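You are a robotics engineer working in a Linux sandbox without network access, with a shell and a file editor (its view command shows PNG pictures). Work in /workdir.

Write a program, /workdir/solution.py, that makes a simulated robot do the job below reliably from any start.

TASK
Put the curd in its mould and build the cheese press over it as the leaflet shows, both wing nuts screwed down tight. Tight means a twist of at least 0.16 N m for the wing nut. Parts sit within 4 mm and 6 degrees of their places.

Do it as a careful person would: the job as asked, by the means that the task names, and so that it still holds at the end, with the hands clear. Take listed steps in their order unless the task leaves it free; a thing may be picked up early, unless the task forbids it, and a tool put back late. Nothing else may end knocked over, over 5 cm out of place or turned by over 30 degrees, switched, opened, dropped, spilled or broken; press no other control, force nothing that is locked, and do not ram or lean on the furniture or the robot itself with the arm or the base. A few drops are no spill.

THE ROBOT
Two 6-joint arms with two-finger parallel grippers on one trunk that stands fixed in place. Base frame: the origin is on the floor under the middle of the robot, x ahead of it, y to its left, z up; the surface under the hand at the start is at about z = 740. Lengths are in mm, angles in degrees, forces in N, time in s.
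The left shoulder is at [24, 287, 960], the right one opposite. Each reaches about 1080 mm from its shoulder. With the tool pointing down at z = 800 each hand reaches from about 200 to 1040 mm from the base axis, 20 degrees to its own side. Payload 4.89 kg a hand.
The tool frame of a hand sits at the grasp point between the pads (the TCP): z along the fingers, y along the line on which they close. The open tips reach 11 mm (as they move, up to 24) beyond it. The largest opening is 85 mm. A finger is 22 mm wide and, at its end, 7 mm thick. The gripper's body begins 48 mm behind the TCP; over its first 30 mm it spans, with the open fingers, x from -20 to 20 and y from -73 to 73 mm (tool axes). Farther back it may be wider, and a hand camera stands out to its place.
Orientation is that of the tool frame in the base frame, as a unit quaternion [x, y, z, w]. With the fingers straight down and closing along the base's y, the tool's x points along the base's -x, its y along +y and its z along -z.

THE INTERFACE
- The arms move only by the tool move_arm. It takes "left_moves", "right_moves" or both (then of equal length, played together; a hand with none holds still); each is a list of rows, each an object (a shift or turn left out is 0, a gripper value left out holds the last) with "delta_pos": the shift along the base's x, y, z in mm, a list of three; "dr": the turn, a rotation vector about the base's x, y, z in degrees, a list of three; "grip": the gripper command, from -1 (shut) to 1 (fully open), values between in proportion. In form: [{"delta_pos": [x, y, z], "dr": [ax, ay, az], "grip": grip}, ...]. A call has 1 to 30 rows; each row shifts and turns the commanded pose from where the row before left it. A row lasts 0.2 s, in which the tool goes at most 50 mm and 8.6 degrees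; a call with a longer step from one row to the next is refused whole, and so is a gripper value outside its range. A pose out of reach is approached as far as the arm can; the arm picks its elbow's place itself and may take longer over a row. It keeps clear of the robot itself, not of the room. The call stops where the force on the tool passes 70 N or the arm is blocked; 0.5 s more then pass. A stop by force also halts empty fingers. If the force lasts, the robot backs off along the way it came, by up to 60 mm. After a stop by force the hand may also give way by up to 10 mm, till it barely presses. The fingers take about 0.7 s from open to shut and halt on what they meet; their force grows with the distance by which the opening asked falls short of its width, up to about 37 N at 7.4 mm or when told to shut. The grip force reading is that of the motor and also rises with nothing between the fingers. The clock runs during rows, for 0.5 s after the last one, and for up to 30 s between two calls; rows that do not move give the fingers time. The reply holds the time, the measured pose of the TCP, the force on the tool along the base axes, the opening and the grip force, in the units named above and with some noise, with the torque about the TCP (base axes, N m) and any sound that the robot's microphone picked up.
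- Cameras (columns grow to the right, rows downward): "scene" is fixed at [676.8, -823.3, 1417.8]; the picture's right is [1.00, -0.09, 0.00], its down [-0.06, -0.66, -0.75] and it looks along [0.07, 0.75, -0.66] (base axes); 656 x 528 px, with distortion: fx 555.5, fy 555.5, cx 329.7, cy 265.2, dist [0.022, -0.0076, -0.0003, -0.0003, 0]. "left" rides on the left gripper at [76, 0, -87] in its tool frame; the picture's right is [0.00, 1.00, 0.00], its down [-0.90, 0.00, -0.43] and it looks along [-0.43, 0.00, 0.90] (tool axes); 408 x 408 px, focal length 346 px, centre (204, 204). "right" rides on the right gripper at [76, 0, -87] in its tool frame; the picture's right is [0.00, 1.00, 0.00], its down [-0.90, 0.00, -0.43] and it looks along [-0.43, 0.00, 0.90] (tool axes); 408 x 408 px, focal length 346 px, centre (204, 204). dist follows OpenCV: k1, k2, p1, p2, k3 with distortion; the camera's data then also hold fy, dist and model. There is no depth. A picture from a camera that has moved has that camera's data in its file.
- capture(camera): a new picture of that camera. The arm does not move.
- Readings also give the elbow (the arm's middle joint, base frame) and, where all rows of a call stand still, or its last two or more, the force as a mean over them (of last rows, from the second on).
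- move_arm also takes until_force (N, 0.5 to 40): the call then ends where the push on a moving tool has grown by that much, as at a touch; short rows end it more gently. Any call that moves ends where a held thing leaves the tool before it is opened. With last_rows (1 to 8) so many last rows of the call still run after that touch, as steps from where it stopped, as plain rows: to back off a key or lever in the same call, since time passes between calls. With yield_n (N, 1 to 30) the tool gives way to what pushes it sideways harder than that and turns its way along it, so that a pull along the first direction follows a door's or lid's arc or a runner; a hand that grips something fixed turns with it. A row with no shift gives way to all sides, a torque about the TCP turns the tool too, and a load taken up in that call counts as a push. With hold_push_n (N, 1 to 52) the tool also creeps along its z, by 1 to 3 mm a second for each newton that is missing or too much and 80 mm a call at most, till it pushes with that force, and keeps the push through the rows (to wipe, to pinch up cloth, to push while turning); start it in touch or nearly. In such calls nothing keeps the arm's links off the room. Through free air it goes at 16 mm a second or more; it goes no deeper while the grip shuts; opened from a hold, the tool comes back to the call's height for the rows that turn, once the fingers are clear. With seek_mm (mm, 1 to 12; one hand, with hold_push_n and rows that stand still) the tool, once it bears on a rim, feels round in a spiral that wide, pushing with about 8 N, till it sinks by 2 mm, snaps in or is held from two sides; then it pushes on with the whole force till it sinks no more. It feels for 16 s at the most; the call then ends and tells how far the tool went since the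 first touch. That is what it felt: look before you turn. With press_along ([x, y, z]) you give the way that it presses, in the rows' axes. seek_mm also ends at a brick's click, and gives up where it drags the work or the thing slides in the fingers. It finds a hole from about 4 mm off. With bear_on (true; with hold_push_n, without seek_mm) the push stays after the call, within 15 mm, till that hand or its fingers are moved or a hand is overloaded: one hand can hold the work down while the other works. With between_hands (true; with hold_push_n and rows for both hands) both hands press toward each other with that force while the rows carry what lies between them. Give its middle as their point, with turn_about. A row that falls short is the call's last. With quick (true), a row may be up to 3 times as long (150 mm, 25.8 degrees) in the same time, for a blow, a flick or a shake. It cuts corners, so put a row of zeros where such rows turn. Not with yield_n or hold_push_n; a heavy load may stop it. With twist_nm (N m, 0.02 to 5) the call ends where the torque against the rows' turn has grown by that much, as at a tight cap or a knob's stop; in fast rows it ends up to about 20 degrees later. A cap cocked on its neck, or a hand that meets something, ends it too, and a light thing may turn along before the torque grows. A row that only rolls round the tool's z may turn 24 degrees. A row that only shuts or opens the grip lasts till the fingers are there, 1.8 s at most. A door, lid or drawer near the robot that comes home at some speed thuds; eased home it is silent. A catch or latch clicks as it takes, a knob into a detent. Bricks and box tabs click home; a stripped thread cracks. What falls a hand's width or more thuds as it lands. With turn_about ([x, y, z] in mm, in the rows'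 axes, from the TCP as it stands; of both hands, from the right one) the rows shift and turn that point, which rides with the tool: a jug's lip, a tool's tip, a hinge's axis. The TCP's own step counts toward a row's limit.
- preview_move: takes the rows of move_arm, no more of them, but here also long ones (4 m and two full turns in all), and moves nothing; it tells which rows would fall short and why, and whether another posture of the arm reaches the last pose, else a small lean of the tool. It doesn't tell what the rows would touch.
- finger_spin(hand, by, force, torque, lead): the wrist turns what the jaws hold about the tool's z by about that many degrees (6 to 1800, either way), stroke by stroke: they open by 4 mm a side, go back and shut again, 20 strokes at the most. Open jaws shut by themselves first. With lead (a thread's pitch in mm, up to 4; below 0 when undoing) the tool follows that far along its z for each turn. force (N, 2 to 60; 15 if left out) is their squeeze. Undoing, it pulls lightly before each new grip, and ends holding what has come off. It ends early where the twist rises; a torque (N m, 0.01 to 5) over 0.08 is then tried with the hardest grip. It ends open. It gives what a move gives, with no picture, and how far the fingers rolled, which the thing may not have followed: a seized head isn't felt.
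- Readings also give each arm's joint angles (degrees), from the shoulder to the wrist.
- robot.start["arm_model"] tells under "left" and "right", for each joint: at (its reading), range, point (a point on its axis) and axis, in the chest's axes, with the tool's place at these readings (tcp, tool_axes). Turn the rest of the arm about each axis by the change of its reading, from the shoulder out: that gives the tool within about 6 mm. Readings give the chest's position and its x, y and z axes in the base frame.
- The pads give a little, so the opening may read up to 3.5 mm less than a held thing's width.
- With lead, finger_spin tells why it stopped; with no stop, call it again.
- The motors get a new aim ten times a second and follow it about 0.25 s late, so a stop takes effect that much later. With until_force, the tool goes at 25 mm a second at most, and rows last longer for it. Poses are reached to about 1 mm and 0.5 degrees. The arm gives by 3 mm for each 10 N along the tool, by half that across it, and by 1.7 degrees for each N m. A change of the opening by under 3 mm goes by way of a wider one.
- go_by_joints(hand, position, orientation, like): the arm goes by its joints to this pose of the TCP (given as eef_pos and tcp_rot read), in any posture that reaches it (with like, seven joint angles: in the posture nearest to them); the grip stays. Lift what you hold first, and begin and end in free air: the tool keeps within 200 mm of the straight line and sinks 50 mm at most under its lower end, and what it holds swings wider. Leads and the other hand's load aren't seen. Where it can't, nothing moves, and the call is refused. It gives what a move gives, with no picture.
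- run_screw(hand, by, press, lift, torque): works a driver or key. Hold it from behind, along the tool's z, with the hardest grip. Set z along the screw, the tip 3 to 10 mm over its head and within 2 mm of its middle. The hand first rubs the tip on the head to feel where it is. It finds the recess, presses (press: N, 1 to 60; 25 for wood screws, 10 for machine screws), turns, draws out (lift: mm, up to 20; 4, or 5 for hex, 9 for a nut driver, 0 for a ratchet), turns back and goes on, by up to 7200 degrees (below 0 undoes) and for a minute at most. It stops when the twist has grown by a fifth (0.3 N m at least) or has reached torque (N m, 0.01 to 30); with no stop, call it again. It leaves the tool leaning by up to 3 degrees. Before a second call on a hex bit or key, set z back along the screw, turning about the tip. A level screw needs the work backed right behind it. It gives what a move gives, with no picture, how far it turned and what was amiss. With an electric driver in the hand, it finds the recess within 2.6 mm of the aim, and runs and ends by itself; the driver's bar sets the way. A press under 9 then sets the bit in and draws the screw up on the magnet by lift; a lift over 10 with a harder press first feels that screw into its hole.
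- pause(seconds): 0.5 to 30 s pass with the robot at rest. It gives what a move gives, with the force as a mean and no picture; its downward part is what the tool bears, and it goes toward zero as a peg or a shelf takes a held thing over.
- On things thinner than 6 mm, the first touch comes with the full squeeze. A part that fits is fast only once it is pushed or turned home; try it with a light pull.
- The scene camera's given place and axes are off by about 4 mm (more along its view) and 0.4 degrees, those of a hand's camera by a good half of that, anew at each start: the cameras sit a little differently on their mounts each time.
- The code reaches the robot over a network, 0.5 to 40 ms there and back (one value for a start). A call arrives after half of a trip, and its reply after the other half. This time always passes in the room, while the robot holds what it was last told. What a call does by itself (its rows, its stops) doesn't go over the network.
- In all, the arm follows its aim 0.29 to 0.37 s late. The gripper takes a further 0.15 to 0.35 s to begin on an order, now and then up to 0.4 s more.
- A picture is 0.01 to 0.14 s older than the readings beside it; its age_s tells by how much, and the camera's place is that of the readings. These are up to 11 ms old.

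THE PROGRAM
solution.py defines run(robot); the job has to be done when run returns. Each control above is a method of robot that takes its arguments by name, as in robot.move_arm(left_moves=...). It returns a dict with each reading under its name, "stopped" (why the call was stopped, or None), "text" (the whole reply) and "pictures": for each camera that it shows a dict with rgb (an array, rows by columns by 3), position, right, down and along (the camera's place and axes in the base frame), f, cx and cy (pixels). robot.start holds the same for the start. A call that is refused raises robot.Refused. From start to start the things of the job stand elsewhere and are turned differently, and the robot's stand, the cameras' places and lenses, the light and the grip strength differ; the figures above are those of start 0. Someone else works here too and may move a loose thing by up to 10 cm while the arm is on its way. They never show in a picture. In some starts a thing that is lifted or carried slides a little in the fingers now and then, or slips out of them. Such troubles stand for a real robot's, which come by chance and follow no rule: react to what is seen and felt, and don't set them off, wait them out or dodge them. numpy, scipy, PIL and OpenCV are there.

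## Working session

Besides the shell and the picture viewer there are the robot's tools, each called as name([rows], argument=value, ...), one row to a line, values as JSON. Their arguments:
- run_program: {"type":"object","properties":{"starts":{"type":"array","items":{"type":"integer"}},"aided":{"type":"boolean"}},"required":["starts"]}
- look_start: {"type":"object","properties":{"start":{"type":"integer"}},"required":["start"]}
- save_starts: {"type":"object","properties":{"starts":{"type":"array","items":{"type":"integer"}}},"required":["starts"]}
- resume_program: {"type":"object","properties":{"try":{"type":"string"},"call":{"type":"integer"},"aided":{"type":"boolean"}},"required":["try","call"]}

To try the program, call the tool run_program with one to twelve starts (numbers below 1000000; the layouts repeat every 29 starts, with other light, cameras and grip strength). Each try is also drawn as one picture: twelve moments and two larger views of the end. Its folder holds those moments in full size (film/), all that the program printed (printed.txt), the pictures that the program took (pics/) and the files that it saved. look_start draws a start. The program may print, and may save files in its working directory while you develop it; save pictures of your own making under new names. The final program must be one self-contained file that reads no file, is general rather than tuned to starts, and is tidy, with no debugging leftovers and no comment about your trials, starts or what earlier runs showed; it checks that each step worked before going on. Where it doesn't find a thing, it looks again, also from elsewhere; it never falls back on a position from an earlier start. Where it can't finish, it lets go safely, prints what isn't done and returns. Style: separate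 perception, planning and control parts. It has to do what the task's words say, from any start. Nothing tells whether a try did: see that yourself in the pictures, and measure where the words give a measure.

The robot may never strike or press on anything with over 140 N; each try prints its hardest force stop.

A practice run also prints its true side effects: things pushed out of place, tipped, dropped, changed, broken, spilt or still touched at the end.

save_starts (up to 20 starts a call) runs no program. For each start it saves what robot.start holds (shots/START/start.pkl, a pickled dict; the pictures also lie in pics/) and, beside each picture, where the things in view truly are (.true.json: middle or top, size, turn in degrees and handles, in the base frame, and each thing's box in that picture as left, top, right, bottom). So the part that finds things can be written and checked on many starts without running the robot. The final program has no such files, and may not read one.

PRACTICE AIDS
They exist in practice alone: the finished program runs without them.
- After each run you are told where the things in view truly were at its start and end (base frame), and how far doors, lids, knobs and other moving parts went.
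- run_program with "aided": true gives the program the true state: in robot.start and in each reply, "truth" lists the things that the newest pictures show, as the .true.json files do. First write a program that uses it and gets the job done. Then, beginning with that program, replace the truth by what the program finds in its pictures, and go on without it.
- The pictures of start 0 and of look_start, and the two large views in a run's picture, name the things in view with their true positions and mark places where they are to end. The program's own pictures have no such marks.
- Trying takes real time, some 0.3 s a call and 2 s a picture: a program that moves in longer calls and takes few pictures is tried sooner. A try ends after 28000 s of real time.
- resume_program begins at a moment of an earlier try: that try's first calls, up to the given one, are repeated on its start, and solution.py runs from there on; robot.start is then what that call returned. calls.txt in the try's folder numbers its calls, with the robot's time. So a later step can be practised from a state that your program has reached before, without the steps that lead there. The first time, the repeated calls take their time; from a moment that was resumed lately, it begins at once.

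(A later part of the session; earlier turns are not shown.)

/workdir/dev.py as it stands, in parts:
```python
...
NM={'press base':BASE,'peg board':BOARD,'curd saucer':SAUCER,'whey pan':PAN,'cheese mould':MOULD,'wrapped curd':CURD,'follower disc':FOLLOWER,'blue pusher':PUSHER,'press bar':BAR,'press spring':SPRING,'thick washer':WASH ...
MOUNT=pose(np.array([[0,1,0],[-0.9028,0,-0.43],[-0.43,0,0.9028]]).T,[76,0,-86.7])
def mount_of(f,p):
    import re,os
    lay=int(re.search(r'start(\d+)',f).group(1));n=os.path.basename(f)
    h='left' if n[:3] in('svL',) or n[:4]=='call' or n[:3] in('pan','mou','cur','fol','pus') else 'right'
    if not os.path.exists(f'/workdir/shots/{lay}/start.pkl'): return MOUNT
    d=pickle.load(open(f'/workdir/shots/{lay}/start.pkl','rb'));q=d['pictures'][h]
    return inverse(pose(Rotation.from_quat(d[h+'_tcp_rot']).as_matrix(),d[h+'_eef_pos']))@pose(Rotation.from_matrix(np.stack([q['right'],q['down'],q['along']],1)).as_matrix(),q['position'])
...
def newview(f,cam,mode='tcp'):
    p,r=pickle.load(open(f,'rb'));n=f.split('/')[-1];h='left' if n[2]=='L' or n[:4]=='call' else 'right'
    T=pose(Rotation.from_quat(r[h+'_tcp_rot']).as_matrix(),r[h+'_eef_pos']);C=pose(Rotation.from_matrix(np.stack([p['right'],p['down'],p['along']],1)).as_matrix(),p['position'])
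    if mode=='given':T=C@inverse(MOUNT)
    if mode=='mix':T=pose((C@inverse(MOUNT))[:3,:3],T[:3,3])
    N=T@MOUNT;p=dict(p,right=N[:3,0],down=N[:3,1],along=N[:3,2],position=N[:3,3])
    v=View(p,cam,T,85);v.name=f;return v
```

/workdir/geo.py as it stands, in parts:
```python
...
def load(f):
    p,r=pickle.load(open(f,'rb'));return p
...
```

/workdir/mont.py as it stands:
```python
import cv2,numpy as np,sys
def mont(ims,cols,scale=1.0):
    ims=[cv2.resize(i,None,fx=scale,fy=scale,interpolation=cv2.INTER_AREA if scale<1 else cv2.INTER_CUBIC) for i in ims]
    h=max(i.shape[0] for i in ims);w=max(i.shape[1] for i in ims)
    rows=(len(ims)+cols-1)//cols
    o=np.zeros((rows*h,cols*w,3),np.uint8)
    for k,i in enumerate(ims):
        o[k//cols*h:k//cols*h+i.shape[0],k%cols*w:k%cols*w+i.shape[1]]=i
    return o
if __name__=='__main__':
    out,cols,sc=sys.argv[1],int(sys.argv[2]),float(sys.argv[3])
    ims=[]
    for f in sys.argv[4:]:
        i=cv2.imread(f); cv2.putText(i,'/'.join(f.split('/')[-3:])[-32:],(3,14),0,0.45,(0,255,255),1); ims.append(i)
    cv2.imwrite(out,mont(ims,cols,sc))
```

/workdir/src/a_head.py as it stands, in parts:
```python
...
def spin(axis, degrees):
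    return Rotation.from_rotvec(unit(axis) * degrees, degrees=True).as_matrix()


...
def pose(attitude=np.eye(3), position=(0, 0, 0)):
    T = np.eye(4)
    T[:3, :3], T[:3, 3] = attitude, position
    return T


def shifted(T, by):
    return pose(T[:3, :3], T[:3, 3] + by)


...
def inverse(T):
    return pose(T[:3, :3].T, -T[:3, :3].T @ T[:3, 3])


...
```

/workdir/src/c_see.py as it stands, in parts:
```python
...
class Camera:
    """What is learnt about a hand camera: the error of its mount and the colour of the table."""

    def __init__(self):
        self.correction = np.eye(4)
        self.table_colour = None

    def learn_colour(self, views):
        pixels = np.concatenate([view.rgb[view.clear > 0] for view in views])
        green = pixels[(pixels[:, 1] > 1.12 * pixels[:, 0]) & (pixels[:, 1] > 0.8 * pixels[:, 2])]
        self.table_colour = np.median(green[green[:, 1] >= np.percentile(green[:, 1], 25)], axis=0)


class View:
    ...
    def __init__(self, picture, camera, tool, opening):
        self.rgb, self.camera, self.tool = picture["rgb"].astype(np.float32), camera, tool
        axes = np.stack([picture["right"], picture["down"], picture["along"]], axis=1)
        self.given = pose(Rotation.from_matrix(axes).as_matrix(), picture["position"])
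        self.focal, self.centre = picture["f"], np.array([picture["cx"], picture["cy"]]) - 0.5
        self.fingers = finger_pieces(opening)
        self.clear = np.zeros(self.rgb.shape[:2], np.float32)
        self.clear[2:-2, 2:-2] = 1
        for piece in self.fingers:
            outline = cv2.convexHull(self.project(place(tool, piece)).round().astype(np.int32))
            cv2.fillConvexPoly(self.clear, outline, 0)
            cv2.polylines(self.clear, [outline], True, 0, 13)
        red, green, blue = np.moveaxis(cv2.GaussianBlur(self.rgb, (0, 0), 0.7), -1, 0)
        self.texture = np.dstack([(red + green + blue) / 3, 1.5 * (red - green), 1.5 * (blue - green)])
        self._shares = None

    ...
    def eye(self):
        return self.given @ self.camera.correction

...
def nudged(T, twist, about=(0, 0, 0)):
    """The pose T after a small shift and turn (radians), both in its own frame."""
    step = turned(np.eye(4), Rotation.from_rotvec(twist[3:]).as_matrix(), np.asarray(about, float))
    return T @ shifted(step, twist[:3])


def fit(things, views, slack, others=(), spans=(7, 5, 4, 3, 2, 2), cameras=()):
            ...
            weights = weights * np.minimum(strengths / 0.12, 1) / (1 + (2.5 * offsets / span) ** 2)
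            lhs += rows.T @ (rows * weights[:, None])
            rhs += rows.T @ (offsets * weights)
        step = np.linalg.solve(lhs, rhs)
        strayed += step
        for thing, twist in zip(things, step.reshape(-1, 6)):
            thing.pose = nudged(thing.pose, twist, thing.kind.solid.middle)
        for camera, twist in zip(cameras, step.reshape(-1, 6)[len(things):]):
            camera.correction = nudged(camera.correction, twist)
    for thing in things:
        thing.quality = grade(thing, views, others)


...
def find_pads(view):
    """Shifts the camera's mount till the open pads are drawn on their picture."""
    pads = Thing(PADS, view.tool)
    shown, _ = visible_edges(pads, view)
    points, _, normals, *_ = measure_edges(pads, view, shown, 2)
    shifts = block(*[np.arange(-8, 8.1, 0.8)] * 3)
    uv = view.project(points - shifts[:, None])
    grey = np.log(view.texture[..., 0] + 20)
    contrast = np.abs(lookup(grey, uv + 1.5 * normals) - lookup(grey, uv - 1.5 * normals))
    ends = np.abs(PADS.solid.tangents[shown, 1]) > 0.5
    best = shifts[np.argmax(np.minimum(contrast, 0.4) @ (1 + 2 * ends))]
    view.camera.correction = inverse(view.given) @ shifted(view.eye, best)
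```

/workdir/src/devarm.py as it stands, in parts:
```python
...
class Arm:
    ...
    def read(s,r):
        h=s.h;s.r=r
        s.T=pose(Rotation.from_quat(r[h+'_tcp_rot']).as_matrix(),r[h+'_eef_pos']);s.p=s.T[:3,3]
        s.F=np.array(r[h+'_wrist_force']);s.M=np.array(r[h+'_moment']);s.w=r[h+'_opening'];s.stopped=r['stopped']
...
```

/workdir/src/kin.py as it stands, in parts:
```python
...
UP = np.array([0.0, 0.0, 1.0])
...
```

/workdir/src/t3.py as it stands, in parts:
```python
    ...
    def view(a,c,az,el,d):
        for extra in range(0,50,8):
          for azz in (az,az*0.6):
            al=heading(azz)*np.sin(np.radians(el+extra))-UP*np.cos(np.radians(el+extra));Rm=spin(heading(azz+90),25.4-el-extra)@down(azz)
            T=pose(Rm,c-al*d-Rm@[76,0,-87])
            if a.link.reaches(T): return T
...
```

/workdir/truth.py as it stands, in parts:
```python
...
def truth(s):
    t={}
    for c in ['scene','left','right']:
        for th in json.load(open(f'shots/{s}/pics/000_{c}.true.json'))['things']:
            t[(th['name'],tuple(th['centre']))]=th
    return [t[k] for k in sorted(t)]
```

```bash
cd /workdir && cat dev.py && cat src/kin.py && cat src/devarm.py
```

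```text
import glob,json,pickle,time,sys
for _f in sorted(glob.glob('/workdir/src/[a-f]_*.py')): exec(compile(open(_f).read(),_f,'exec'))
from mont import mont
np.set_printoptions(precision=2,suppress=True,linewidth=200)
NM={'press base':BASE,'peg board':BOARD,'curd saucer':SAUCER,'whey pan':PAN,'cheese mould':MOULD,'wrapped curd':CURD,'follower disc':FOLLOWER,'blue pusher':PUSHER,'press bar':BAR,'press spring':SPRING,'thick washer':WASHER,'wing nut':NUT}
MOUNT=pose(np.array([[0,1,0],[-0.9028,0,-0.43],[-0.43,0,0.9028]]).T,[76,0,-86.7])
def mount_of(f,p):
    import re,os
    lay=int(re.search(r'start(\d+)',f).group(1));n=os.path.basename(f)
    h='left' if n[:3] in('svL',) or n[:4]=='call' or n[:3] in('pan','mou','cur','fol','pus') else 'right'
    if not os.path.exists(f'/workdir/shots/{lay}/start.pkl'): return MOUNT
    d=pickle.load(open(f'/workdir/shots/{lay}/start.pkl','rb'));q=d['pictures'][h]
    return inverse(pose(Rotation.from_quat(d[h+'_tcp_rot']).as_matrix(),d[h+'_eef_pos']))@pose(Rotation.from_matrix(np.stack([q['right'],q['down'],q['along']],1)).as_matrix(),q['position'])
def oldview(f,cam,w=85):
    p=pickle.load(open(f,'rb'))[0];C=pose(np.stack([p['right'],p['down'],p['along']],1),p['position'])
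    v=View(p,cam,C@inverse(mount_of(f,p)),w);v.name=f;return v
def tthing(t):
    k=NM[t['name']];c=np.array(t['centre'],float);z=t['foot_top_z'][0]
    return Thing(k,pose(spin(UP,t['yaw']),[c[0],c[1],z if not t['tilt'] else c[2]-k.solid.middle[2]]))
def dataset(d):
    cl,cr=Camera(),Camera()
    sv=[oldview(f'{d}/sv{h}{k}.pkl',c) for h,c in(('L',cl),('R',cr)) for k in range(4)]
    cl.learn_colour(sv[:4]);cr.learn_colour(sv[4:])
    cal=[oldview(f'{d}/cal{h}{k}.pkl',c) for h,c in(('l',cl),('r',cr)) for k in range(3)]
    tr=[t for t in json.load(open(d+'/truth.json')) if t['name'] in NM]
    return cl,cr,sv,cal,tr
def draw(v,things,others=(),s=2,box=None,mask=True):
    im=(255*(v.rgb[:,:,::-1]/255)**(1/1.4)).astype(np.uint8);im=cv2.resize(im,None,fx=s,fy=s,interpolation=cv2.INTER_CUBIC)
    if mask:
        cs,_=cv2.findContours(cv2.resize(v.clear,None,fx=s,fy=s).astype(np.uint8),cv2.RETR_LIST,cv2.CHAIN_APPROX_NONE);cv2.drawContours(im,cs,-1,(255,128,0),1)
    for t in things:
        sh,o=visible_edges(t,v,others)
        for (x,y),oo in zip((v.project(place(t.pose,t.kind.solid.points[sh]))+0.5)*s-0.5,o): cv2.circle(im,(int(round(x)),int(round(y))),1 if s>2 else 0,(0,255,255) if oo else (255,0,255),-1)
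    if box is not None:
        c=(v.project(box[0])+0.5)*s;im=cv2.getRectSubPix(im,(int(box[1]*s),int(box[1]*s)),(float(round(c[0])),float(round(c[1]))))
    return im
DS=sorted(glob.glob('/workdir/runs/01[12]_start*'))
RESTING=np.array([20,20,.01,.01,.01,10]);
def newview(f,cam,mode='tcp'):
    p,r=pickle.load(open(f,'rb'));n=f.split('/')[-1];h='left' if n[2]=='L' or n[:4]=='call' else 'right'
    T=pose(Rotation.from_quat(r[h+'_tcp_rot']).as_matrix(),r[h+'_eef_pos']);C=pose(Rotation.from_matrix(np.stack([p['right'],p['down'],p['along']],1)).as_matrix(),p['position'])
    if mode=='given':T=C@inverse(MOUNT)
    if mode=='mix':T=pose((C@inverse(MOUNT))[:3,:3],T[:3,3])
    N=T@MOUNT;p=dict(p,right=N[:3,0],down=N[:3,1],along=N[:3,2],position=N[:3,3])
    v=View(p,cam,T,85);v.name=f;return v
import numpy as np
from scipy.spatial.transform import Rotation

UP = np.array([0.0, 0.0, 1.0])


def unit(v):
    v = np.asarray(v, float)
    return v / np.linalg.norm(v, axis=-1, keepdims=True)


def spin(axis, degrees):
    return Rotation.from_rotvec(unit(axis) * degrees, degrees=True).as_matrix()


def heading(degrees):
    return np.array([np.cos(np.radians(degrees)), np.sin(np.radians(degrees)), 0.0])


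def wrap(degrees, period=360.0):
    return (degrees + period / 2) % period - period / 2


def pose(R=None, p=(0, 0, 0)):
    T = np.eye(4)
    if R is not None:
        T[:3, :3] = R
    T[:3, 3] = p
    return T


def shifted(T, by):
    return pose(T[:3, :3], T[:3, 3] + by)


def place(T, points):
    return np.asarray(points, float) @ T[:3, :3].T + T[:3, 3]


def inverse(T):
    return pose(T[:3, :3].T, -T[:3, :3].T @ T[:3, 3])


def down(yaw):
    return spin(UP, yaw) @ np.diag([-1.0, 1.0, -1.0])


def tip_reach(opening):
    return -32.8 + np.sqrt(57.0 ** 2 - (opening / 2 - 5.8) ** 2)


class Linkage:
    UPPER, FORE, OFFSET, WRIST, TOOL = 425.0, 392.0, 134.0, 100.0, 242.0
    LOW = np.array([-165, -90, 10, -60, 15, -170.0])
    HIGH = np.array([165, 108, 158, 268, 165, 170.0])

    def __init__(self, shoulder):
        self.shoulder = np.asarray(shoulder, float)
        self.side = np.sign(self.shoulder[1])

    def solve(self, T):
        x, z = T[:3, 0], T[:3, 2]
        w = T[:3, 3] - self.TOOL * z - self.shoulder
        reach = w[0] ** 2 + w[1] ** 2 - self.OFFSET ** 2
        if reach <= 0:
            return None
        reach = np.sqrt(reach)
        phi = np.arctan2(w[1], w[0]) + np.arctan2(self.side * self.OFFSET, reach)
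        u, n = np.array([np.cos(phi), np.sin(phi), 0]), np.array([-np.sin(phi), np.cos(phi), 0])
        theta = np.arctan2(-z[2], z @ u)
        link = np.sin(theta) * u + np.cos(theta) * UP
        a, h = reach - self.WRIST * np.sin(theta), w[2] - self.WRIST * np.cos(theta)
        c = (a * a + h * h - self.UPPER ** 2 - self.FORE ** 2) / (2 * self.UPPER * self.FORE)
        if abs(c) > 1:
            return None
        elbow = np.arccos(c)
        lift = np.arctan2(a, h) - np.arctan2(self.FORE * np.sin(elbow), self.UPPER + self.FORE * c)
        roll = np.arctan2(self.side * (np.cross(link, x) @ z), -link @ x)
        return np.degrees([-self.side * phi, lift, elbow, lift + elbow + np.pi / 2 - theta,
                           np.arccos(np.clip(-self.side * (z @ n), -1, 1)), roll])

    def reaches(self, T):
        q = self.solve(T)
        return q is not None and bool(np.all((q > self.LOW) & (q < self.HIGH)))

    def attitude(self, q):
        u, n = heading(-self.side * q[0]), heading(90 - self.side * q[0])
        theta, swing = np.radians(q[1] + q[2] - q[3] + 90), np.radians(q[4])
        link = np.sin(theta) * u + np.cos(theta) * UP
        z = np.sin(swing) * (np.cos(theta) * u - np.sin(theta) * UP) - self.side * np.cos(swing) * n
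        x = spin(-self.side * z, q[5]) @ -link
        return np.stack([x, np.cross(z, x), z], 1)
import cv2,pickle,json
LOG=open('log.txt','w')
def log(*a): print(*a,file=LOG,flush=True)
class Arm:
    def __init__(s,robot,h):
        s.robot,s.h=robot,h;s.read(robot.start);s.aim=s.T.copy()
        s.link=Linkage([60,420 if h=='left' else -420,960])
    def read(s,r):
        h=s.h;s.r=r
        s.T=pose(Rotation.from_quat(r[h+'_tcp_rot']).as_matrix(),r[h+'_eef_pos']);s.p=s.T[:3,3]
        s.F=np.array(r[h+'_wrist_force']);s.M=np.array(r[h+'_moment']);s.w=r[h+'_opening'];s.stopped=r['stopped']
    def show(s,t): log(f"{t:12s} t={s.r['clock']} p={s.p} aim={(s.aim[:3,3]-s.p).round(1)} F={s.F} M={s.M} w={s.w} gf={s.r[s.h+'_grasp_force']} {s.stopped or ''} {s.r.get('sound','')}")
    def rows(s,rows,**k):
        r=s.robot.move_arm(**{s.h+'_moves':rows},**k);s.read(r)
        if r['stopped'] or 'hold_push_n' in k or 'yield_n' in k: s.aim=s.T.copy()
        else:
            for w in rows: s.aim=pose(Rotation.from_rotvec(w.get('dr',[0,0,0]),degrees=True).as_matrix()@s.aim[:3,:3],s.aim[:3,3]+w.get('delta_pos',[0,0,0]))
        return r
    def go(s,T,step=40,w=None,**k):
        q0,q1=s.link.solve(s.aim),s.link.solve(T)
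        n=max(1,int(np.ceil(np.linalg.norm(T[:3,3]-s.aim[:3,3])/step)))
        while True:
            Rs=[s.aim[:3,:3]]+[s.link.attitude(q0+(q1-q0)*i/n) for i in range(1,n)]+[T[:3,:3]]
            dr=[Rotation.from_matrix(b@a.T).as_rotvec(degrees=True) for a,b in zip(Rs,Rs[1:])]
            if np.linalg.norm(dr,axis=1).max()<8.4:break
            n+=1
        rows=[dict(delta_pos=list((T[:3,3]-s.aim[:3,3])/n),dr=list(d)) for d in dr]
        if w is not None: rows[0]['grip']=w/42.5-1
        for i in range(0,n,30):
            r=s.rows(rows[i:i+30],**k)
            if r['stopped']:break
        return r
    def fine(s,T,**k):
        s.go(T,**k)
        for i in range(4):
            e=T[:3,3]-s.p
            if np.abs(e).max()<0.35:break
            s.rows([dict(delta_pos=list(e*0.7))])
    def by(s,d,**k): return s.go(shifted(s.aim,d),**k)
    def grip(s,w): return s.rows([dict(grip=w/42.5-1)])
    def cap(s,name,c=None):
        c=c or s.h;r=s.robot.capture(camera=c);p=r['pictures'][c]
        cv2.imwrite(name+'.png',p['rgb'][:,:,::-1]); pickle.dump((p,{k:v for k,v in r.items() if k!='pictures'}),open(name+'.pkl','wb'));return r
```

```bash
cd /workdir && cat src/t1.py && cat src/t5.py && cat truth.py mont.py
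```

```text
def run(robot):
    L,R=Arm(robot,'left'),Arm(robot,'right')
    B=np.array([736.,-60,774]);ya=39;u=heading(ya);rods=[B+77*u,B-77*u]
    def at(p,z): return np.array([p[0],p[1],z])
    NM=dict(pan='whey pan',mou='cheese mould',cur='wrapped curd',fol='follower disc',pus='blue pusher',bar='press bar',spr='press spring',was='thick washer',nut='wing nut')
    def tru(a,name,near):
        r=a.cap(name+'_t');c=[t for t in r['truth'] if t['name']==NM[name[:3]]]
        if not c: r=a.cap(name+'_t','scene');c=[t for t in r['truth'] if t['name']==NM[name[:3]]]
        if not c: return near
        t=min(c,key=lambda t:np.linalg.norm(np.array(t['centre'])-near));log('   truth',name,t['centre'],t['yaw'],t['tilt'],t['foot_top_z']);return np.array(t['centre'])
    def pick(a,name,T,wo,high=1030):
        a.go(pose(a.aim[:3,:3],at(a.p,max(high,a.p[2]))));a.go(pose(T[:3,:3],at(T[:3,3],high)),w=wo)
        a.go(shifted(T,[0,0,70]))
        if name=='curd':
            tru(a,name,T[:3,3]);a.rows([{}]*8);c=tru(a,name,T[:3,3]);T=pose(T[:3,:3],at(c,T[2,3]));a.go(shifted(T,[0,0,70]))
        a.fine(shifted(T,[0,0,3]),step=10);a.go(T,step=8,until_force=6);a.show(name+' down');a.grip(0);a.show(name+' grip')
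        a.by([0,0,30],step=10);a.show('lift');a.go(pose(T[:3,:3],at(T[:3,3],high+50)))
    def put(a,name,T,wo,over=15,extra=4,high=1080,f=4):
        a.go(pose(T[:3,:3],at(T[:3,3],high)));a.fine(shifted(T,[0,0,over]));a.show(name+' over')
        a.go(shifted(T,[0,0,-extra]),step=2,until_force=f);a.show(name+' put');log('  target',T[:3,3]);a.grip(wo);a.show('open');a.by([0,0,40],step=10);tru(a,name,B);a.go(pose(T[:3,:3],at(T[:3,3],high)))
    R.go(pose(down(0),[550,-480,1080]))
    # pan: pinch the wall on the +y side
    def pan(c,z0,yaw):
        Rm=down(yaw);y=Rm[:,1];Rm=spin(np.cross(UP,y),23)@Rm
        return pose(Rm,at(c,z0+21)+y*51+Rm[:,2]*(13-24))
    pick(L,'pan',pan([632,144],740,0),20)
    put(L,'pan',pan(B,774.5,ya),14)
    pick(L,'mould',pose(down(0),[509,142,814-25+16.5]),85)
    put(L,'mould',pose(down(ya-45),at(B,778+74-25+16.5)),78,over=30)
    B=tru(L,'mould',B)
    pick(L,'curd',pose(down(0),[843,292,794-16+20]),75)
    put(L,'curd',pose(down(ya-45),at(B,852+2+20)),66,over=45,extra=0)
    B=tru(L,'mould',B)
    pick(L,'foll',pose(down(0),[635,372,751+4+24]),34)
    put(L,'foll',pose(down(ya-45),at(B,836+12+4+24)),22,over=25,extra=10)
    B=tru(L,'foll',B)
    pick(L,'push',pose(down(0),[751,273,776-18+22]),66)
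    put(L,'push',pose(down(ya-45),at(B,884.5-18+22)),56,over=28,extra=10)
    L.go(pose(down(0),[500,450,1080]))
    B=np.array([736.,-60,776])
    def thread(a,name,T,wo,depth,over=5):
        a.go(pose(T[:3,:3],at(T[:3,3],1080)));a.fine(shifted(T,[0,0,over]));a.show(name+' over')
        a.go(shifted(T,[0,0,-4]),step=1,until_force=4);a.show(name+' touch')
        if a.stopped:
            r=a.rows([{}]*3,hold_push_n=8,seek_mm=3);a.show(name+' seek')
        a.go(pose(a.aim[:3,:3],at(a.aim[:3,3],T[2,3]-depth)),step=4,until_force=8);a.show(name+' slid');a.grip(wo);a.by([0,0,90],step=15);tru(a,name,T[:3,3])
    pick(R,'bar1',pose(down(100-180),[752,-361,743+23.4]),50)
    thread(R,'bar1',pose(down(ya),at(B,959+3+23.4)),44,70)
    for k,c in enumerate([[563,-93],[699,-209]]):
        pick(R,f'spr{k}',pose(down(-90 if k else 0),at(c,753+24)),36)
        thread(R,f'spr{k}',pose(down(ya-90),at(rods[k],959+13+24)),28,54)
    pick(R,'bar2',pose(down(101-180),[852,-300,743+23.4]),50)
    thread(R,'bar2',pose(down(ya),at(B,959+3+23.4)),44,26)
    for k,c in enumerate([[583,-307],[635,-306]]):
        pick(R,f'was{k}',pose(down(0),at(c,757+24)),38)
        thread(R,f'was{k}',pose(down(ya-90),at(rods[k],959-1+24)),33,9)

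    def turn(a,deg,dz=0,n=9,**k):
        r=a.rows([dict(dr=[0,0,-deg/n],delta_pos=[0,0,-dz/n])]*n,**k);a.show(f'turn{deg}');return r
    pick(R,'nut0',pose(down(-75),[548,-153,741.5+24]),34);R.cap('nut0_held')
    T=pose(down(110),at(rods[0],959+1.5+24))
    R.go(shifted(T,[0,0,60]));R.cap('nut0_a');R.fine(shifted(T,[0,0,4]));R.cap('nut0_b');R.go(shifted(T,[0,0,-5]),step=1,until_force=3);R.show('touch');R.cap('nut0_c')
    for i in range(3):
        turn(R,90,n=6,hold_push_n=4);tru(R,'nut0',T[:3,3])
    z=R.p[2];R.rows([dict(delta_pos=[0,0,0.7])]*4,until_force=3);R.show('pull');R.go(pose(R.aim[:3,:3],at(R.p,z)))
    for i in range(14):
        R.grip(50);turn(R,-180);R.grip(0);R.show('grip')
        r=turn(R,180,1,twist_nm=0.25)
        if i%3==0 or r['stopped']: tru(R,'nut0',T[:3,3])
        if r['stopped']: log(r['text'][-600:]);break
    R.grip(50);R.by([0,0,60]);R.cap('nut0_d')
    pick(R,'nut1',pose(down(37),[647,-457,741.5+24]),34)
    T=pose(down(110),at(rods[1],959+1.5+24))
    R.go(shifted(T,[0,0,60]));R.fine(shifted(T,[0,0,4]));R.go(shifted(T,[0,0,-5]),step=1,until_force=3);R.show('touch');tru(R,'nut1',T[:3,3])
    for i in range(2):
        r=robot.finger_spin(hand='right',by=720,force=20,torque=0.25,lead=2);R.read(r);R.aim=R.T.copy();R.show('spin');log([l for l in r['text'].split('\n') if not l.startswith(('left','right','chest'))]);tru(R,'nut1',T[:3,3])
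    R.grip(50);R.by([0,0,60]);R.cap('nut1_d')
def run(robot):
    L,R=Arm(robot,'left'),Arm(robot,'right');tr={}
    def cap(a,n,wait=True):
        r0=robot.pause(seconds=0.6) if wait else a.r
        r=robot.capture(camera=a.h);p=r['pictures'][a.h];cv2.imwrite(n+'.png',p['rgb'][:,:,::-1])
        pickle.dump((p,{k:v for k,v in r0.items() if k!='pictures'}),open(n+'.pkl','wb'))
        for t in r['truth']: tr[(t['name'],tuple(t['centre']))]=t
    for t in robot.start['truth']: tr[(t['name'],tuple(t['centre']))]=t
    def both(TL,TR):
        n=int(np.ceil(max(np.linalg.norm(T[:3,3]-a.aim[:3,3]) for a,T in((L,TL),(R,TR)))/48))
        rows=[[dict(delta_pos=list((T[:3,3]-a.aim[:3,3])/n))]*n for a,T in((L,TL),(R,TR))]
        r=robot.move_arm(left_moves=rows[0],right_moves=rows[1])
        for a,T in((L,TL),(R,TR)):a.read(r);a.aim=T
    for k,(x,yl,yr) in enumerate([(545,170,-400),(790,170,-400),(790,460,-130),(545,460,-130)]):
        both(pose(down(0),[x,yl,1070]),pose(down(0),[x,yr,1070]))
        if k==1:cap(L,'early',False)
        cap(L,f'svL{k}');cap(R,f'svR{k}')
    B=np.array([t for t in tr.values() if t['name']=='press base'][0]['centre'])
    def calib(a):
        for k,(yaw,z,back) in enumerate([(0,1000,30),(-110,1040,50),(110,1000,20)]):
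            yaw=yaw-a.link.side*20;Rm=down(yaw);p=np.array([B[0],B[1],z])+Rm[:,0]*back
            while not a.link.reaches(pose(Rm,p)): p=p+10*unit((a.link.shoulder-p)*[1,1,0])
            a.go(pose(Rm,p),step=48);cap(a,f'cal{a.h[0]}{k}')
    R.go(pose(down(0),[500,-450,1070]),step=48);calib(L);L.go(pose(down(0),[500,450,1070]),step=48);calib(R)
    json.dump(list(tr.values()),open('truth.json','w'))
import json
def truth(s):
    t={}
    for c in ['scene','left','right']:
        for th in json.load(open(f'shots/{s}/pics/000_{c}.true.json'))['things']:
            t[(th['name'],tuple(th['centre']))]=th
    return [t[k] for k in sorted(t)]
import cv2,numpy as np,sys
def mont(ims,cols,scale=1.0):
    ims=[cv2.resize(i,None,fx=scale,fy=scale,interpolation=cv2.INTER_AREA if scale<1 else cv2.INTER_CUBIC) for i in ims]
    h=max(i.shape[0] for i in ims);w=max(i.shape[1] for i in ims)
    rows=(len(ims)+cols-1)//cols
    o=np.zeros((rows*h,cols*w,3),np.uint8)
    for k,i in enumerate(ims):
        o[k//cols*h:k//cols*h+i.shape[0],k%cols*w:k%cols*w+i.shape[1]]=i
    return o
if __name__=='__main__':
    out,cols,sc=sys.argv[1],int(sys.argv[2]),float(sys.argv[3])
    ims=[]
    for f in sys.argv[4:]:
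        i=cv2.imread(f); cv2.putText(i,'/'.join(f.split('/')[-3:])[-32:],(3,14),0,0.45,(0,255,255),1); ims.append(i)
    cv2.imwrite(out,mont(ims,cols,sc))
```

View /workdir/start0/pics/000_scene.png

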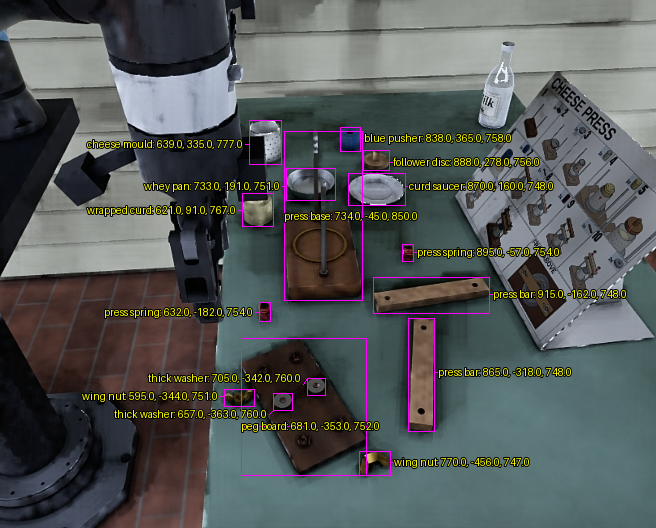

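```bash
cd /workdir && python3 mont.py tmp/m.png 4 0.9 runs/015_start0/svL{0,1,2,3}.png runs/015_start0/svR{0,1,2,3}.png && cat runs/015_start0/truth.json | python3 -c "
import json,sys
for t in json.load(sys.stdin): print(t['name'],t['centre'],t['yaw'],t['tilt'],t['foot_top_z'],t.get('size'))"
```

```text
press base [734.0, -45.0, 850.0] -90.0 0 [740.0, 959.0] [210.0, 124.0, 219.0]
whey pan [733.0, 191.0, 751.0] -78.0 0 [740.0, 761.0] [104.0, 104.0, 21.0]
cheese mould [639.0, 335.0, 777.0] 143.0 0 [740.0, 814.0] [69.0, 69.0, 74.0]
wrapped curd [621.0, 91.0, 767.0] 179.0 0 [740.0, 794.0] [57.0, 57.0, 54.0]
follower disc [888.0, 278.0, 756.0] 134.0 0 [740.0, 773.0] [59.0, 59.0, 33.0]
blue pusher [838.0, 365.0, 758.0] -139.0 0 [740.0, 776.0] [46.0, 46.0, 36.0]
press bar [865.0, -318.0, 748.0] -104.0 0 [740.0, 756.0] [196.0, 32.0, 16.0]
press spring [895.0, -57.0, 754.0] -61.0 0 [740.0, 768.0] [18.0, 18.0, 28.0]
thick washer [657.0, -363.0, 760.0] -67.0 0 [758.0, 763.0] [25.0, 25.0, 5.0]
press bar [915.0, -162.0, 748.0] -174.0 0 [740.0, 756.0] [196.0, 32.0, 16.0]
press spring [632.0, -182.0, 754.0] 28.0 0 [740.0, 768.0] [18.0, 18.0, 28.0]
thick washer [705.0, -342.0, 760.0] -67.0 0 [758.0, 763.0] [25.0, 25.0, 5.0]
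wing nut [595.0, -344.0, 751.0] 7.0 0 [740.0, 762.0] [42.0, 16.0, 22.0]
wing nut [770.0, -456.0, 747.0] 16.0 119 [735.0, 759.0] [42.0, 16.0, 22.0]
peg board [681.0, -353.0, 752.0] -67.0 0 [740.0, 764.0] [200.0, 100.0, 24.0]
curd saucer [870.0, 160.0, 748.0] -90.0 0 [740.0, 756.0] [120.0, 120.0, 16.0]
leaflet [1141.0, -78.0, 873.0] -87.0 0 [740.0, 1005.0] [420.0, 193.0, 265.0]
```

View /workdir/tmp/m.png

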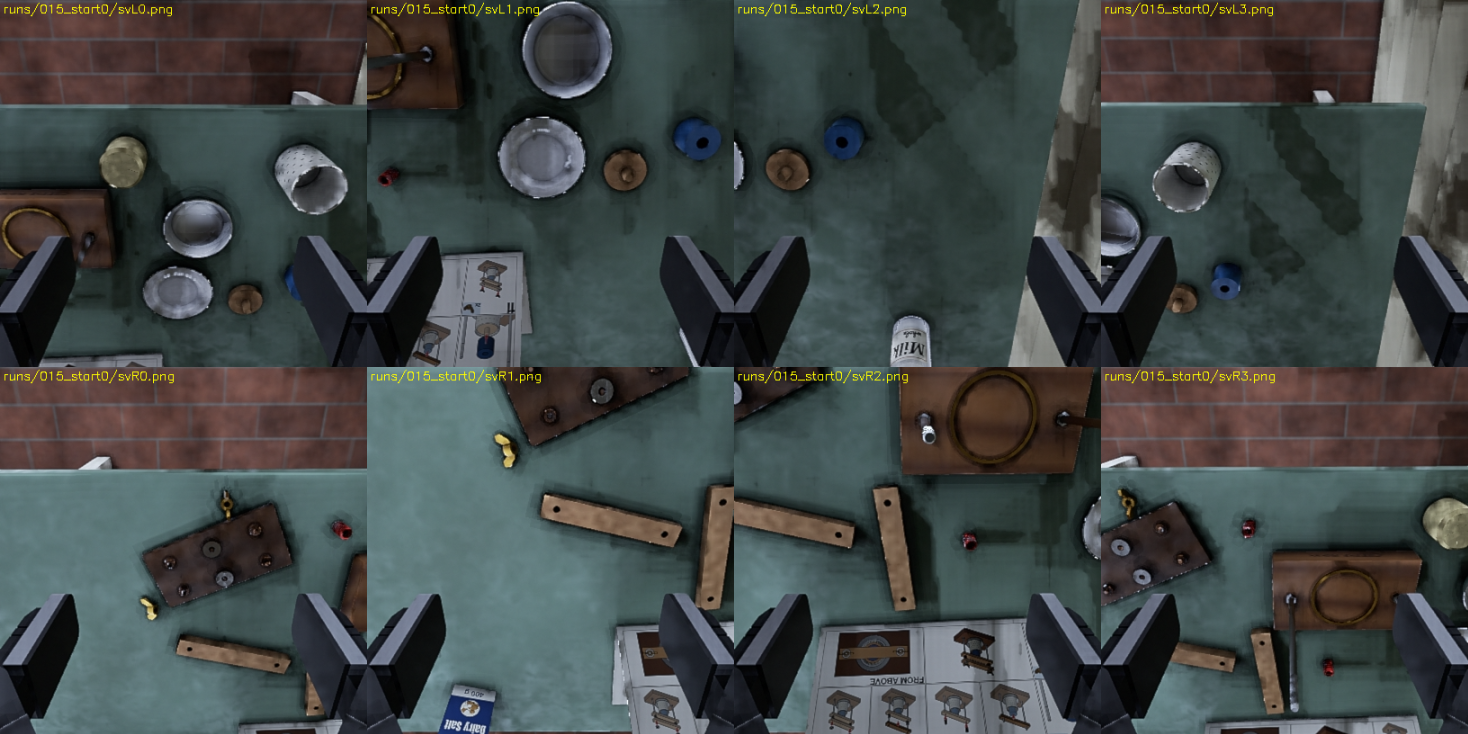

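```bash
cd /workdir && ls runs/013_start24 | head -30; grep -n -A70 "nut0 down" runs/013_start24/log.txt | cut -c1-190 | tail -75; python3 -c "
import pickle
d=pickle.load(open('shots/0/start.pkl','rb'))
print(d.keys())
print([j['range'] for j in d['arm_model']['left']['joints']] if 'joints' in d['arm_model']['left'] else d['arm_model']['left'])"
```

```text
bar1_t.pkl
bar1_t.png
bar2_t.pkl
bar2_t.png
calls.txt
curd_t.pkl
curd_t.png
film
film.png
foll_t.pkl
foll_t.png
log.txt
mould_t.pkl
mould_t.png
nut0_a.pkl
nut0_a.png
nut0_b.pkl
nut0_b.png
nut0_c.pkl
nut0_c.png
nut0_d.pkl
nut0_d.png
nut0_held.pkl
nut0_held.png
nut0_t.pkl
nut0_t.png
nut1_d.pkl
nut1_d.png
nut1_t.pkl
nut1_t.png
91:nut0 down    t=381.3 p=[ 548.9 -153.2  764.8] aim=[-0.9  0.2  0.7] F=[ 0.  -0.1 -0.3] M=[-0.01  0.01 -0.03] w=34.1 gf=0.1  
92-nut0 grip    t=382.8 p=[ 548.9 -153.2  764.7] aim=[-0.9  0.2  0.8] F=[-0.4  0.2  0.9] M=[-0.01  0.02 -0.01] w=16.0 gf=21.5  
93-lift         t=384.0 p=[ 548.6 -153.3  796. ] aim=[-0.6  0.3 -0.5] F=[-0.5  0.2 -0.9] M=[ 0.03 -0.03  0.01] w=16.0 gf=21.8  
94-touch        t=398.3 p=[796.  -11.2 982.2] aim=[0. 0. 0.] F=[-0.5  0.5 -0.1] M=[-0.02  0.03 -0.01] w=16.0 gf=21.7 stopped in row 9 (right hand): the force on the tool changed by as much a
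95-turn90       t=400.1 p=[796.3 -11.3 981.9] aim=[0. 0. 0.] F=[2.9 1.2 2.1] M=[ 0.06 -0.12  0.03] w=16.0 gf=21.6  
96-   truth nut0 [796.0, -12.0, 968.0] -159.0 0 [957.0, 979.0]
97-turn90       t=402.0 p=[796.2 -11.6 981.7] aim=[0. 0. 0.] F=[ 0.5 -2.1  3. ] M=[-0.01 -0.02  0.03] w=16.0 gf=22.1  
98-   truth nut0 [796.0, -11.0, 968.0] 111.0 0 [957.0, 979.0]
99-turn90       t=403.9 p=[795.9 -11.5 981.3] aim=[0. 0. 0.] F=[-0.2 -0.6  3.6] M=[0.02 0.06 0.05] w=16.0 gf=21.7  
100-   truth nut0 [796.0, -12.0, 968.0] 26.0 0 [957.0, 979.0]
101-pull         t=404.9 p=[795.8 -11.5 981.3] aim=[0. 0. 0.] F=[ 0.6  0.1 -0.2] M=[ 0.   -0.05  0.01] w=16.0 gf=21.6 stopped in row 3 (right hand): the force on the tool changed by as much 
102-turn-180     t=409.7 p=[794.8 -11.6 981.5] aim=[ 1.   0.1 -0.2] F=[ 0.1  0.4 -0.6] M=[-0.02 -0.01  0.  ] w=50.2 gf=0.0  
103-grip         t=411.1 p=[795.  -11.8 981.5] aim=[ 0.8  0.3 -0.2] F=[ 0.8 -1.5 -1. ] M=[ 0.02 -0.04 -0.01] w=16.2 gf=22.0  
104-turn180      t=413.6 p=[796.6 -11.1 981. ] aim=[-0.8 -0.4 -0.7] F=[5.  4.4 0.1] M=[ 0.06 -0.05  0.02] w=16.2 gf=21.9  
105-   truth nut0 [796.0, -11.0, 967.0] -153.0 0 [956.0, 978.0]
106-turn-180     t=418.3 p=[795.  -11.4 979.6] aim=[ 0.8 -0.1  0.7] F=[-0.5 -0.2  0.1] M=[ 0.    0.01 -0.05] w=49.9 gf=0.0  
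107-grip         t=419.7 p=[795.2 -11.6 979.6] aim=[0.6 0.1 0.7] F=[ 1.  -0.5  0.9] M=[-0.02 -0.02  0.01] w=16.0 gf=22.1  
108-turn180      t=422.2 p=[796.1 -11.5 979. ] aim=[-0.3  0.   0.3] F=[ 4.2  4.  -0.3] M=[ 0.07 -0.03  0.03] w=16.0 gf=22.1  
109-turn-180     t=426.5 p=[794.9 -10.6 980.1] aim=[ 0.9 -0.9 -0.8] F=[0.1 0.3 0.4] M=[0.01 0.01 0.  ] w=50.1 gf=0.0  
110-grip         t=427.9 p=[795.2 -11.  979.9] aim=[ 0.6 -0.5 -0.6] F=[ 0.4  0.6 -0.3] M=[-0.02 -0.01 -0.01] w=15.9 gf=21.4  
111-turn180      t=430.5 p=[795.3 -11.3 979.3] aim=[ 0.5 -0.2 -1. ] F=[-3.   0.1  2.9] M=[ 0.   -0.01  0.01] w=14.8 gf=21.9  
112-turn-180     t=434.3 p=[795.  -10.9 978.7] aim=[ 0.8 -0.6 -0.4] F=[0.3 0.4 0.3] M=[-0.01  0.   -0.04] w=49.9 gf=0.1  
113-grip         t=435.8 p=[795.  -10.9 978.7] aim=[ 0.8 -0.6 -0.4] F=[ 0.2 -0.4  0.2] M=[ 0.   -0.03 -0.03] w=14.8 gf=22.2  
114-turn180      t=438.2 p=[796.3 -10.8 977.9] aim=[-0.5 -0.7 -0.6] F=[2.3 3.7 0.7] M=[ 0.07 -0.14  0.02] w=14.8 gf=21.8  
115-   truth nut0 [796.0, -11.0, 965.0] 46.0 0 [954.0, 976.0]
116-turn-180     t=442.6 p=[795.7 -11.7 978.5] aim=[ 0.1  0.2 -1.2] F=[ 0.3 -0.8  0.6] M=[-0.03  0.    0.04] w=50.0 gf=0.1  
117-grip         t=444.0 p=[795.6 -11.2 978.3] aim=[ 0.2 -0.3 -1. ] F=[-0.4  2.2 -0.5] M=[ 0.03  0.03 -0.01] w=14.9 gf=21.8  
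118-turn180      t=446.4 p=[796.4 -11.  977.3] aim=[-0.6 -0.5 -1. ] F=[3.9 2.5 0.1] M=[ 0.04 -0.03  0.05] w=14.9 gf=21.7  
119-turn-180     t=450.7 p=[795.4 -11.4 976.4] aim=[ 0.4 -0.1 -0.1] F=[-0.9  1.   0.5] M=[-0.01  0.    0.01] w=50.2 gf=0.0  
120-grip         t=452.2 p=[795.5 -11.3 976.3] aim=[ 0.3 -0.2  0. ] F=[ 0.1  0.8 -0.8] M=[0.04 0.   0.  ] w=14.8 gf=22.0  
121-turn180      t=454.6 p=[796.8 -11.1 975.9] aim=[-1.  -0.4 -0.6] F=[3.1 2.4 0.1] M=[ 0.01 -0.06  0.01] w=14.8 gf=21.5  
122-turn-180     t=458.5 p=[796.5 -12.2 975.5] aim=[-0.7  0.7 -0.2] F=[ 0.  -0.4 -1. ] M=[-0.05  0.07 -0.01] w=50.1 gf=0.1  
123-grip         t=460.1 p=[796.4 -11.1 976.3] aim=[-0.6 -0.4 -1. ] F=[0.2 0.4 0.3] M=[-0.06  0.01  0.03] w=14.9 gf=21.8  
124-turn180      t=462.6 p=[796.1 -11.1 975.5] aim=[-0.3 -0.4 -1.2] F=[3.2 2.9 0.7] M=[ 0.03 -0.01  0.02] w=14.9 gf=21.9  
125-   truth nut0 [796.0, -11.0, 963.0] -134.0 0 [952.0, 974.0]
126-turn-180     t=466.9 p=[795.3 -11.5 975.8] aim=[ 0.5  0.  -1.5] F=[ 0.  -0.5 -0.6] M=[ 0.    0.01 -0.01] w=50.3 gf=0.1  
127-grip         t=468.6 p=[795.3 -11.6 975.9] aim=[ 0.5  0.1 -1.6] F=[ 0.6 -0.4 -0.6] M=[0.   0.01 0.  ] w=14.8 gf=21.8  
128-turn180      t=471.3 p=[796.9 -10.6 975.2] aim=[-1.1 -0.9 -1.9] F=[4.4 3.1 1.9] M=[ 0.02 -0.04  0.04] w=14.8 gf=22.2  
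129-turn-180     t=475.6 p=[795.9 -11.7 974.6] aim=[-0.1  0.2 -1.3] F=[-0.1 -0.8  0.4] M=[0.   0.02 0.01] w=49.8 gf=0.1  
130-grip         t=477.0 p=[795.8 -11.5 974.8] aim=[ 0.   0.  -1.5] F=[-0.6  0.8  0.3] M=[ 0.02  0.02 -0.04] w=15.0 gf=21.7  
131-turn180      t=479.6 p=[796.9 -10.9 974. ] aim=[-1.1 -0.6 -1.7] F=[2.9 1.8 1.5] M=[0.02 0.01 0.03] w=15.0 gf=21.9  
132-turn-180     t=483.9 p=[795.7 -12.7 973.6] aim=[ 0.1  1.2 -1.3] F=[-0.7  0.   0.2] M=[ 0.   -0.03  0.01] w=49.9 gf=0.2  
133-grip         t=485.3 p=[795.6 -12.2 973.4] aim=[ 0.2  0.7 -1.1] F=[0.2 2.2 0.8] M=[ 0.04 -0.01  0.03] w=14.6 gf=21.5  
134-turn180      t=487.8 p=[797.6 -11.1 973. ] aim=[-1.8 -0.4 -1.7] F=[5.9 3.3 0.1] M=[ 0.1  -0.12  0.05] w=14.6 gf=21.3  
135-   truth nut0 [796.0, -12.0, 962.0] 46.0 0 [951.0, 973.0]
136-turn-180     t=491.9 p=[794.9 -10.9 972. ] aim=[ 0.9 -0.6 -0.7] F=[-0.5  0.6 -0.4] M=[-0.03  0.   -0.01] w=49.7 gf=0.1  
137-grip         t=493.3 p=[795.4 -11.4 972.7] aim=[ 0.4 -0.1 -1.4] F=[ 1.6 -1.9  1.6] M=[-0.06 -0.02  0.  ] w=14.8 gf=22.0  
138-turn180      t=495.3 p=[797.  -11.7 972.4] aim=[0. 0. 0.] F=[ 1.6 -1.   0.3] M=[ 0.01  0.   -0.2 ] w=15.0 gf=21.5 stopped in row 8 (right hand): the torque grew by the amount asked; the 
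139-   truth nut0 [797.0, -13.0, 961.0] -71.0 0 [950.0, 972.0]
140-ht_eef_pos: [797.0, -11.7, 972.4]
141-right_tcp_rot: [0.696, 0.718, 0.001, 0.004]
142-right_wrist_force: [1.6, -1.0, 0.3]
143-right_moment: [0.01, 0.0, -0.2]
144-right_opening: 15.0
145-right_grasp_force: 21.5
146-right_joint angles: [20.0, 52.9, 0.0, 37.5, 90.6, 90.4, 108.2]
147-right_elbow: [378.5, -298.1, 1214.4]
148-right joints allow a turn about the tool's z of: [60.0, -280.0]
149-chest position: [-0.0, 0.2, 960.0]
150-chest axes: [[1.0, 0.0, 0.0], [0.0, 1.0, 0.0], [0.0, 0.0, 1.0]]
151-stops so far: 2, the hardest at 80 N
152-stopped in row 8 (right hand): the torque grew by the amount asked; the commanded pose is now the measured one
153-nut1 down    t=509.4 p=[ 645.7 -457.7  764.5] aim=[1.3 0.7 1. ] F=[ 0.4 -0.4  0.3] M=[-0.02  0.   -0.01] w=34.3 gf=0.0  
154-nut1 grip    t=510.7 p=[ 645.7 -457.7  764.4] aim=[1.3 0.7 1.1] F=[0.5 0.2 0. ] M=[0.   0.01 0.01] w=15.8 gf=21.8  
155-lift         t=511.9 p=[ 644.8 -458.4  794.9] aim=[2.2 1.4 0.6] F=[-0.1 -0.5 -0.1] M=[-0.04 -0.03 -0.02] w=15.8 gf=22.1  
156-touch        t=525.1 p=[ 674.3 -110.   982.1] aim=[0. 0. 0.] F=[-3.1 -2.2 -1.6] M=[-0.02  0.01  0.  ] w=15.8 gf=21.8 stopped in row 9 (right hand): the force on the tool changed by as mu
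157-   truth nut1 [674.0, -108.0, 969.0] -68.0 0 [958.0, 980.0]
158-spin         t=567.5 p=[ 673.8 -108.6  980.4] aim=[0. 0. 0.] F=[-0.2 -0.5 -0.3] M=[ 0.02 -0.02 -0.04] w=25.2 gf=0.0  
159-['clock: 567.5', 'stops so far: 2, the hardest at 80 N', 'fingers rolled: 720.0', 'strokes: 5']
160-   truth nut1 [674.0, -109.0, 968.0] 87.0 0 [957.0, 979.0]
161-spin         t=618.7 p=[ 674.  -108.7  980.2] aim=[0. 0. 0.] F=[-0.1 -0.2  0.2] M=[ 0.    0.03 -0.01] w=23.3 gf=0.1  
dict_keys(['stopped', 'text', 'clock', 'left_eef_pos', 'left_tcp_rot', 'left_wrist_force', 'left_moment', 'left_opening', 'left_grasp_force', 'left_joint angles', 'left_elbow', 'right_eef_pos', 'right_tcp_rot', 'right_wrist_force', 'right_moment', 'right_opening', 'right_grasp_force', 'right_joint angles', 'right_elbow', 'chest position', 'chest axes', 'pictures', 'arm_model'])
{'at': [14.93, 14.73, 0.0, 89.8, 104.52, 89.98, 14.92], 'range': [[-170.0, 170.0], [-95.0, 112.0], [0.0, 0.0], [2.0, 164.0], [-66.0, 273.0], [-170.0, 170.0], [-175.0, 175.0]], 'point': [[60.0, 420.0, 0.0], [24.5, 286.7, 0.0], [24.5, 286.7, 0.0], [162.6, 385.4, 411.0], [529.3, 287.7, 312.7], [496.5, 164.9, 312.7], [593.2, 139.1, 212.7]], 'axis': [[0.0, 0.0, -1.0], [0.2576, 0.9663, 0.0], [0.0, 0.0, 0.0], [0.2576, 0.9663, 0.0], [-0.2576, -0.9663, 0.0], [0.9663, -0.2576, -0.0001], [0.0002, 0.0003, 1.0]], 'slides': [False, False, False, False, False, False, False], 'tcp': [593.1, 139.1, 70.6], 'tool_axes': [[-1.0, 0.0002, 0.0002], [0.0002, 1.0, -0.0003], [-0.0002, -0.0003, -1.0]]}
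```

```bash
cd /workdir && python3 - <<'E'
import re
p='src/b_cat.py';s=open(p).read()
s=s.replace('''def tip_reach(opening):''','''MOUNT = pose(spin([0, 1, 0], -25.47) @ spin(UP, 90), (76, 0, -86.7))


def tip_reach(opening):''')
open(p,'w').write(s)
p='src/c_see.py';s=open(p).read()
s=s.replace('''        axes = np.stack([picture["right"], picture["down"], picture["along"]], axis=1)
        self.given = pose(Rotation.from_matrix(axes).as_matrix(), picture["position"])
''','')
s=s.replace("return self.given @ self.camera.correction","return self.tool @ self.camera.mount")
s=s.replace("self.correction = np.eye(4)","self.mount = MOUNT")
s=s.replace("camera.correction = nudged(camera.correction, twist)","camera.mount = nudged(camera.mount, twist)")
s=s.replace("view.camera.correction = inverse(view.given) @ shifted(view.eye, best)","view.camera.mount = inverse(view.tool) @ shifted(view.eye, best)")
s=s.replace("the error of its mount","its true mount on the tool")
open(p,'w').write(s)
p='dev.py';s=open(p).read()
s=re.sub(r"MOUNT=pose\(np.array.*\n","",s)
s=s.replace("C@inverse(mount_of(f,p))","pose(Rotation.from_matrix(C[:3,:3]).as_matrix(),C[:3,3])@inverse(MOUNT)")
s+='''
def dataset2(d):
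    cl,cr=Camera(),Camera()
    sv=[newview(f'{d}/sv{h}{k}.pkl',c) for h,c in(('L',cl),('R',cr)) for k in range(4)]
    cl.learn_colour(sv[:4]);cr.learn_colour(sv[4:])
    cal=[newview(f'{d}/cal{h}{k}.pkl',c) for h,c in(('l',cl),('r',cr)) for k in range(3)]
    tr=[t for t in json.load(open(d+'/truth.json')) if t['name'] in NM]
    return cl,cr,sv,cal,tr
DS2=sorted(glob.glob('/workdir/runs/015_start*'))
'''
open(p,'w').write(s)
E
python3 -c "
exec(open('dev.py').read());print(MOUNT)"; cat tmp/cal2.py | head -60
```

```text
[[  0.    -0.9   -0.43  76.  ]
 [  1.     0.     0.     0.  ]
 [  0.    -0.43   0.9  -86.7 ]
 [  0.     0.     0.     1.  ]]
exec(open('dev.py').read())
for s in (3,17,24,0):
  d=f'runs/015_start{s}'
  for mode in('given','tcp','mix'):
    cl,cr=Camera(),Camera()
    sv=[newview(f'{d}/sv{h}{k}.pkl',c,mode) for h,c in(('L',cl),('R',cr)) for k in range(4)];cl.learn_colour(sv[:4]);cr.learn_colour(sv[4:])
    cal=[newview(f'{d}/cal{h}{k}.pkl',c,mode) for h,c in(('l',cl),('r',cr)) for k in range(3)]
    tr=[t for t in json.load(open(d+'/truth.json')) if t['name'] in NM and not t['tilt']]
    find_pads(sv[0]);find_pads(sv[4]);th=[tthing(t) for t in tr]
    fit(th,sv+cal,RESTING,th,spans=(5,4,3,3,2,2),cameras=[cl,cr])
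    e=np.array([(t.middle-u['centre'])[:2] for t,u in zip(th,tr) if t.kind is not SAUCER])
    print(s,mode,np.median(e,0),e.std(0),'q',np.mean([t.quality for t in th]).round(3),*[np.r_[c.correction[:3,3],turn_between(np.eye(3),c.correction[:3,:3])] for c in(cl,cr)])
```

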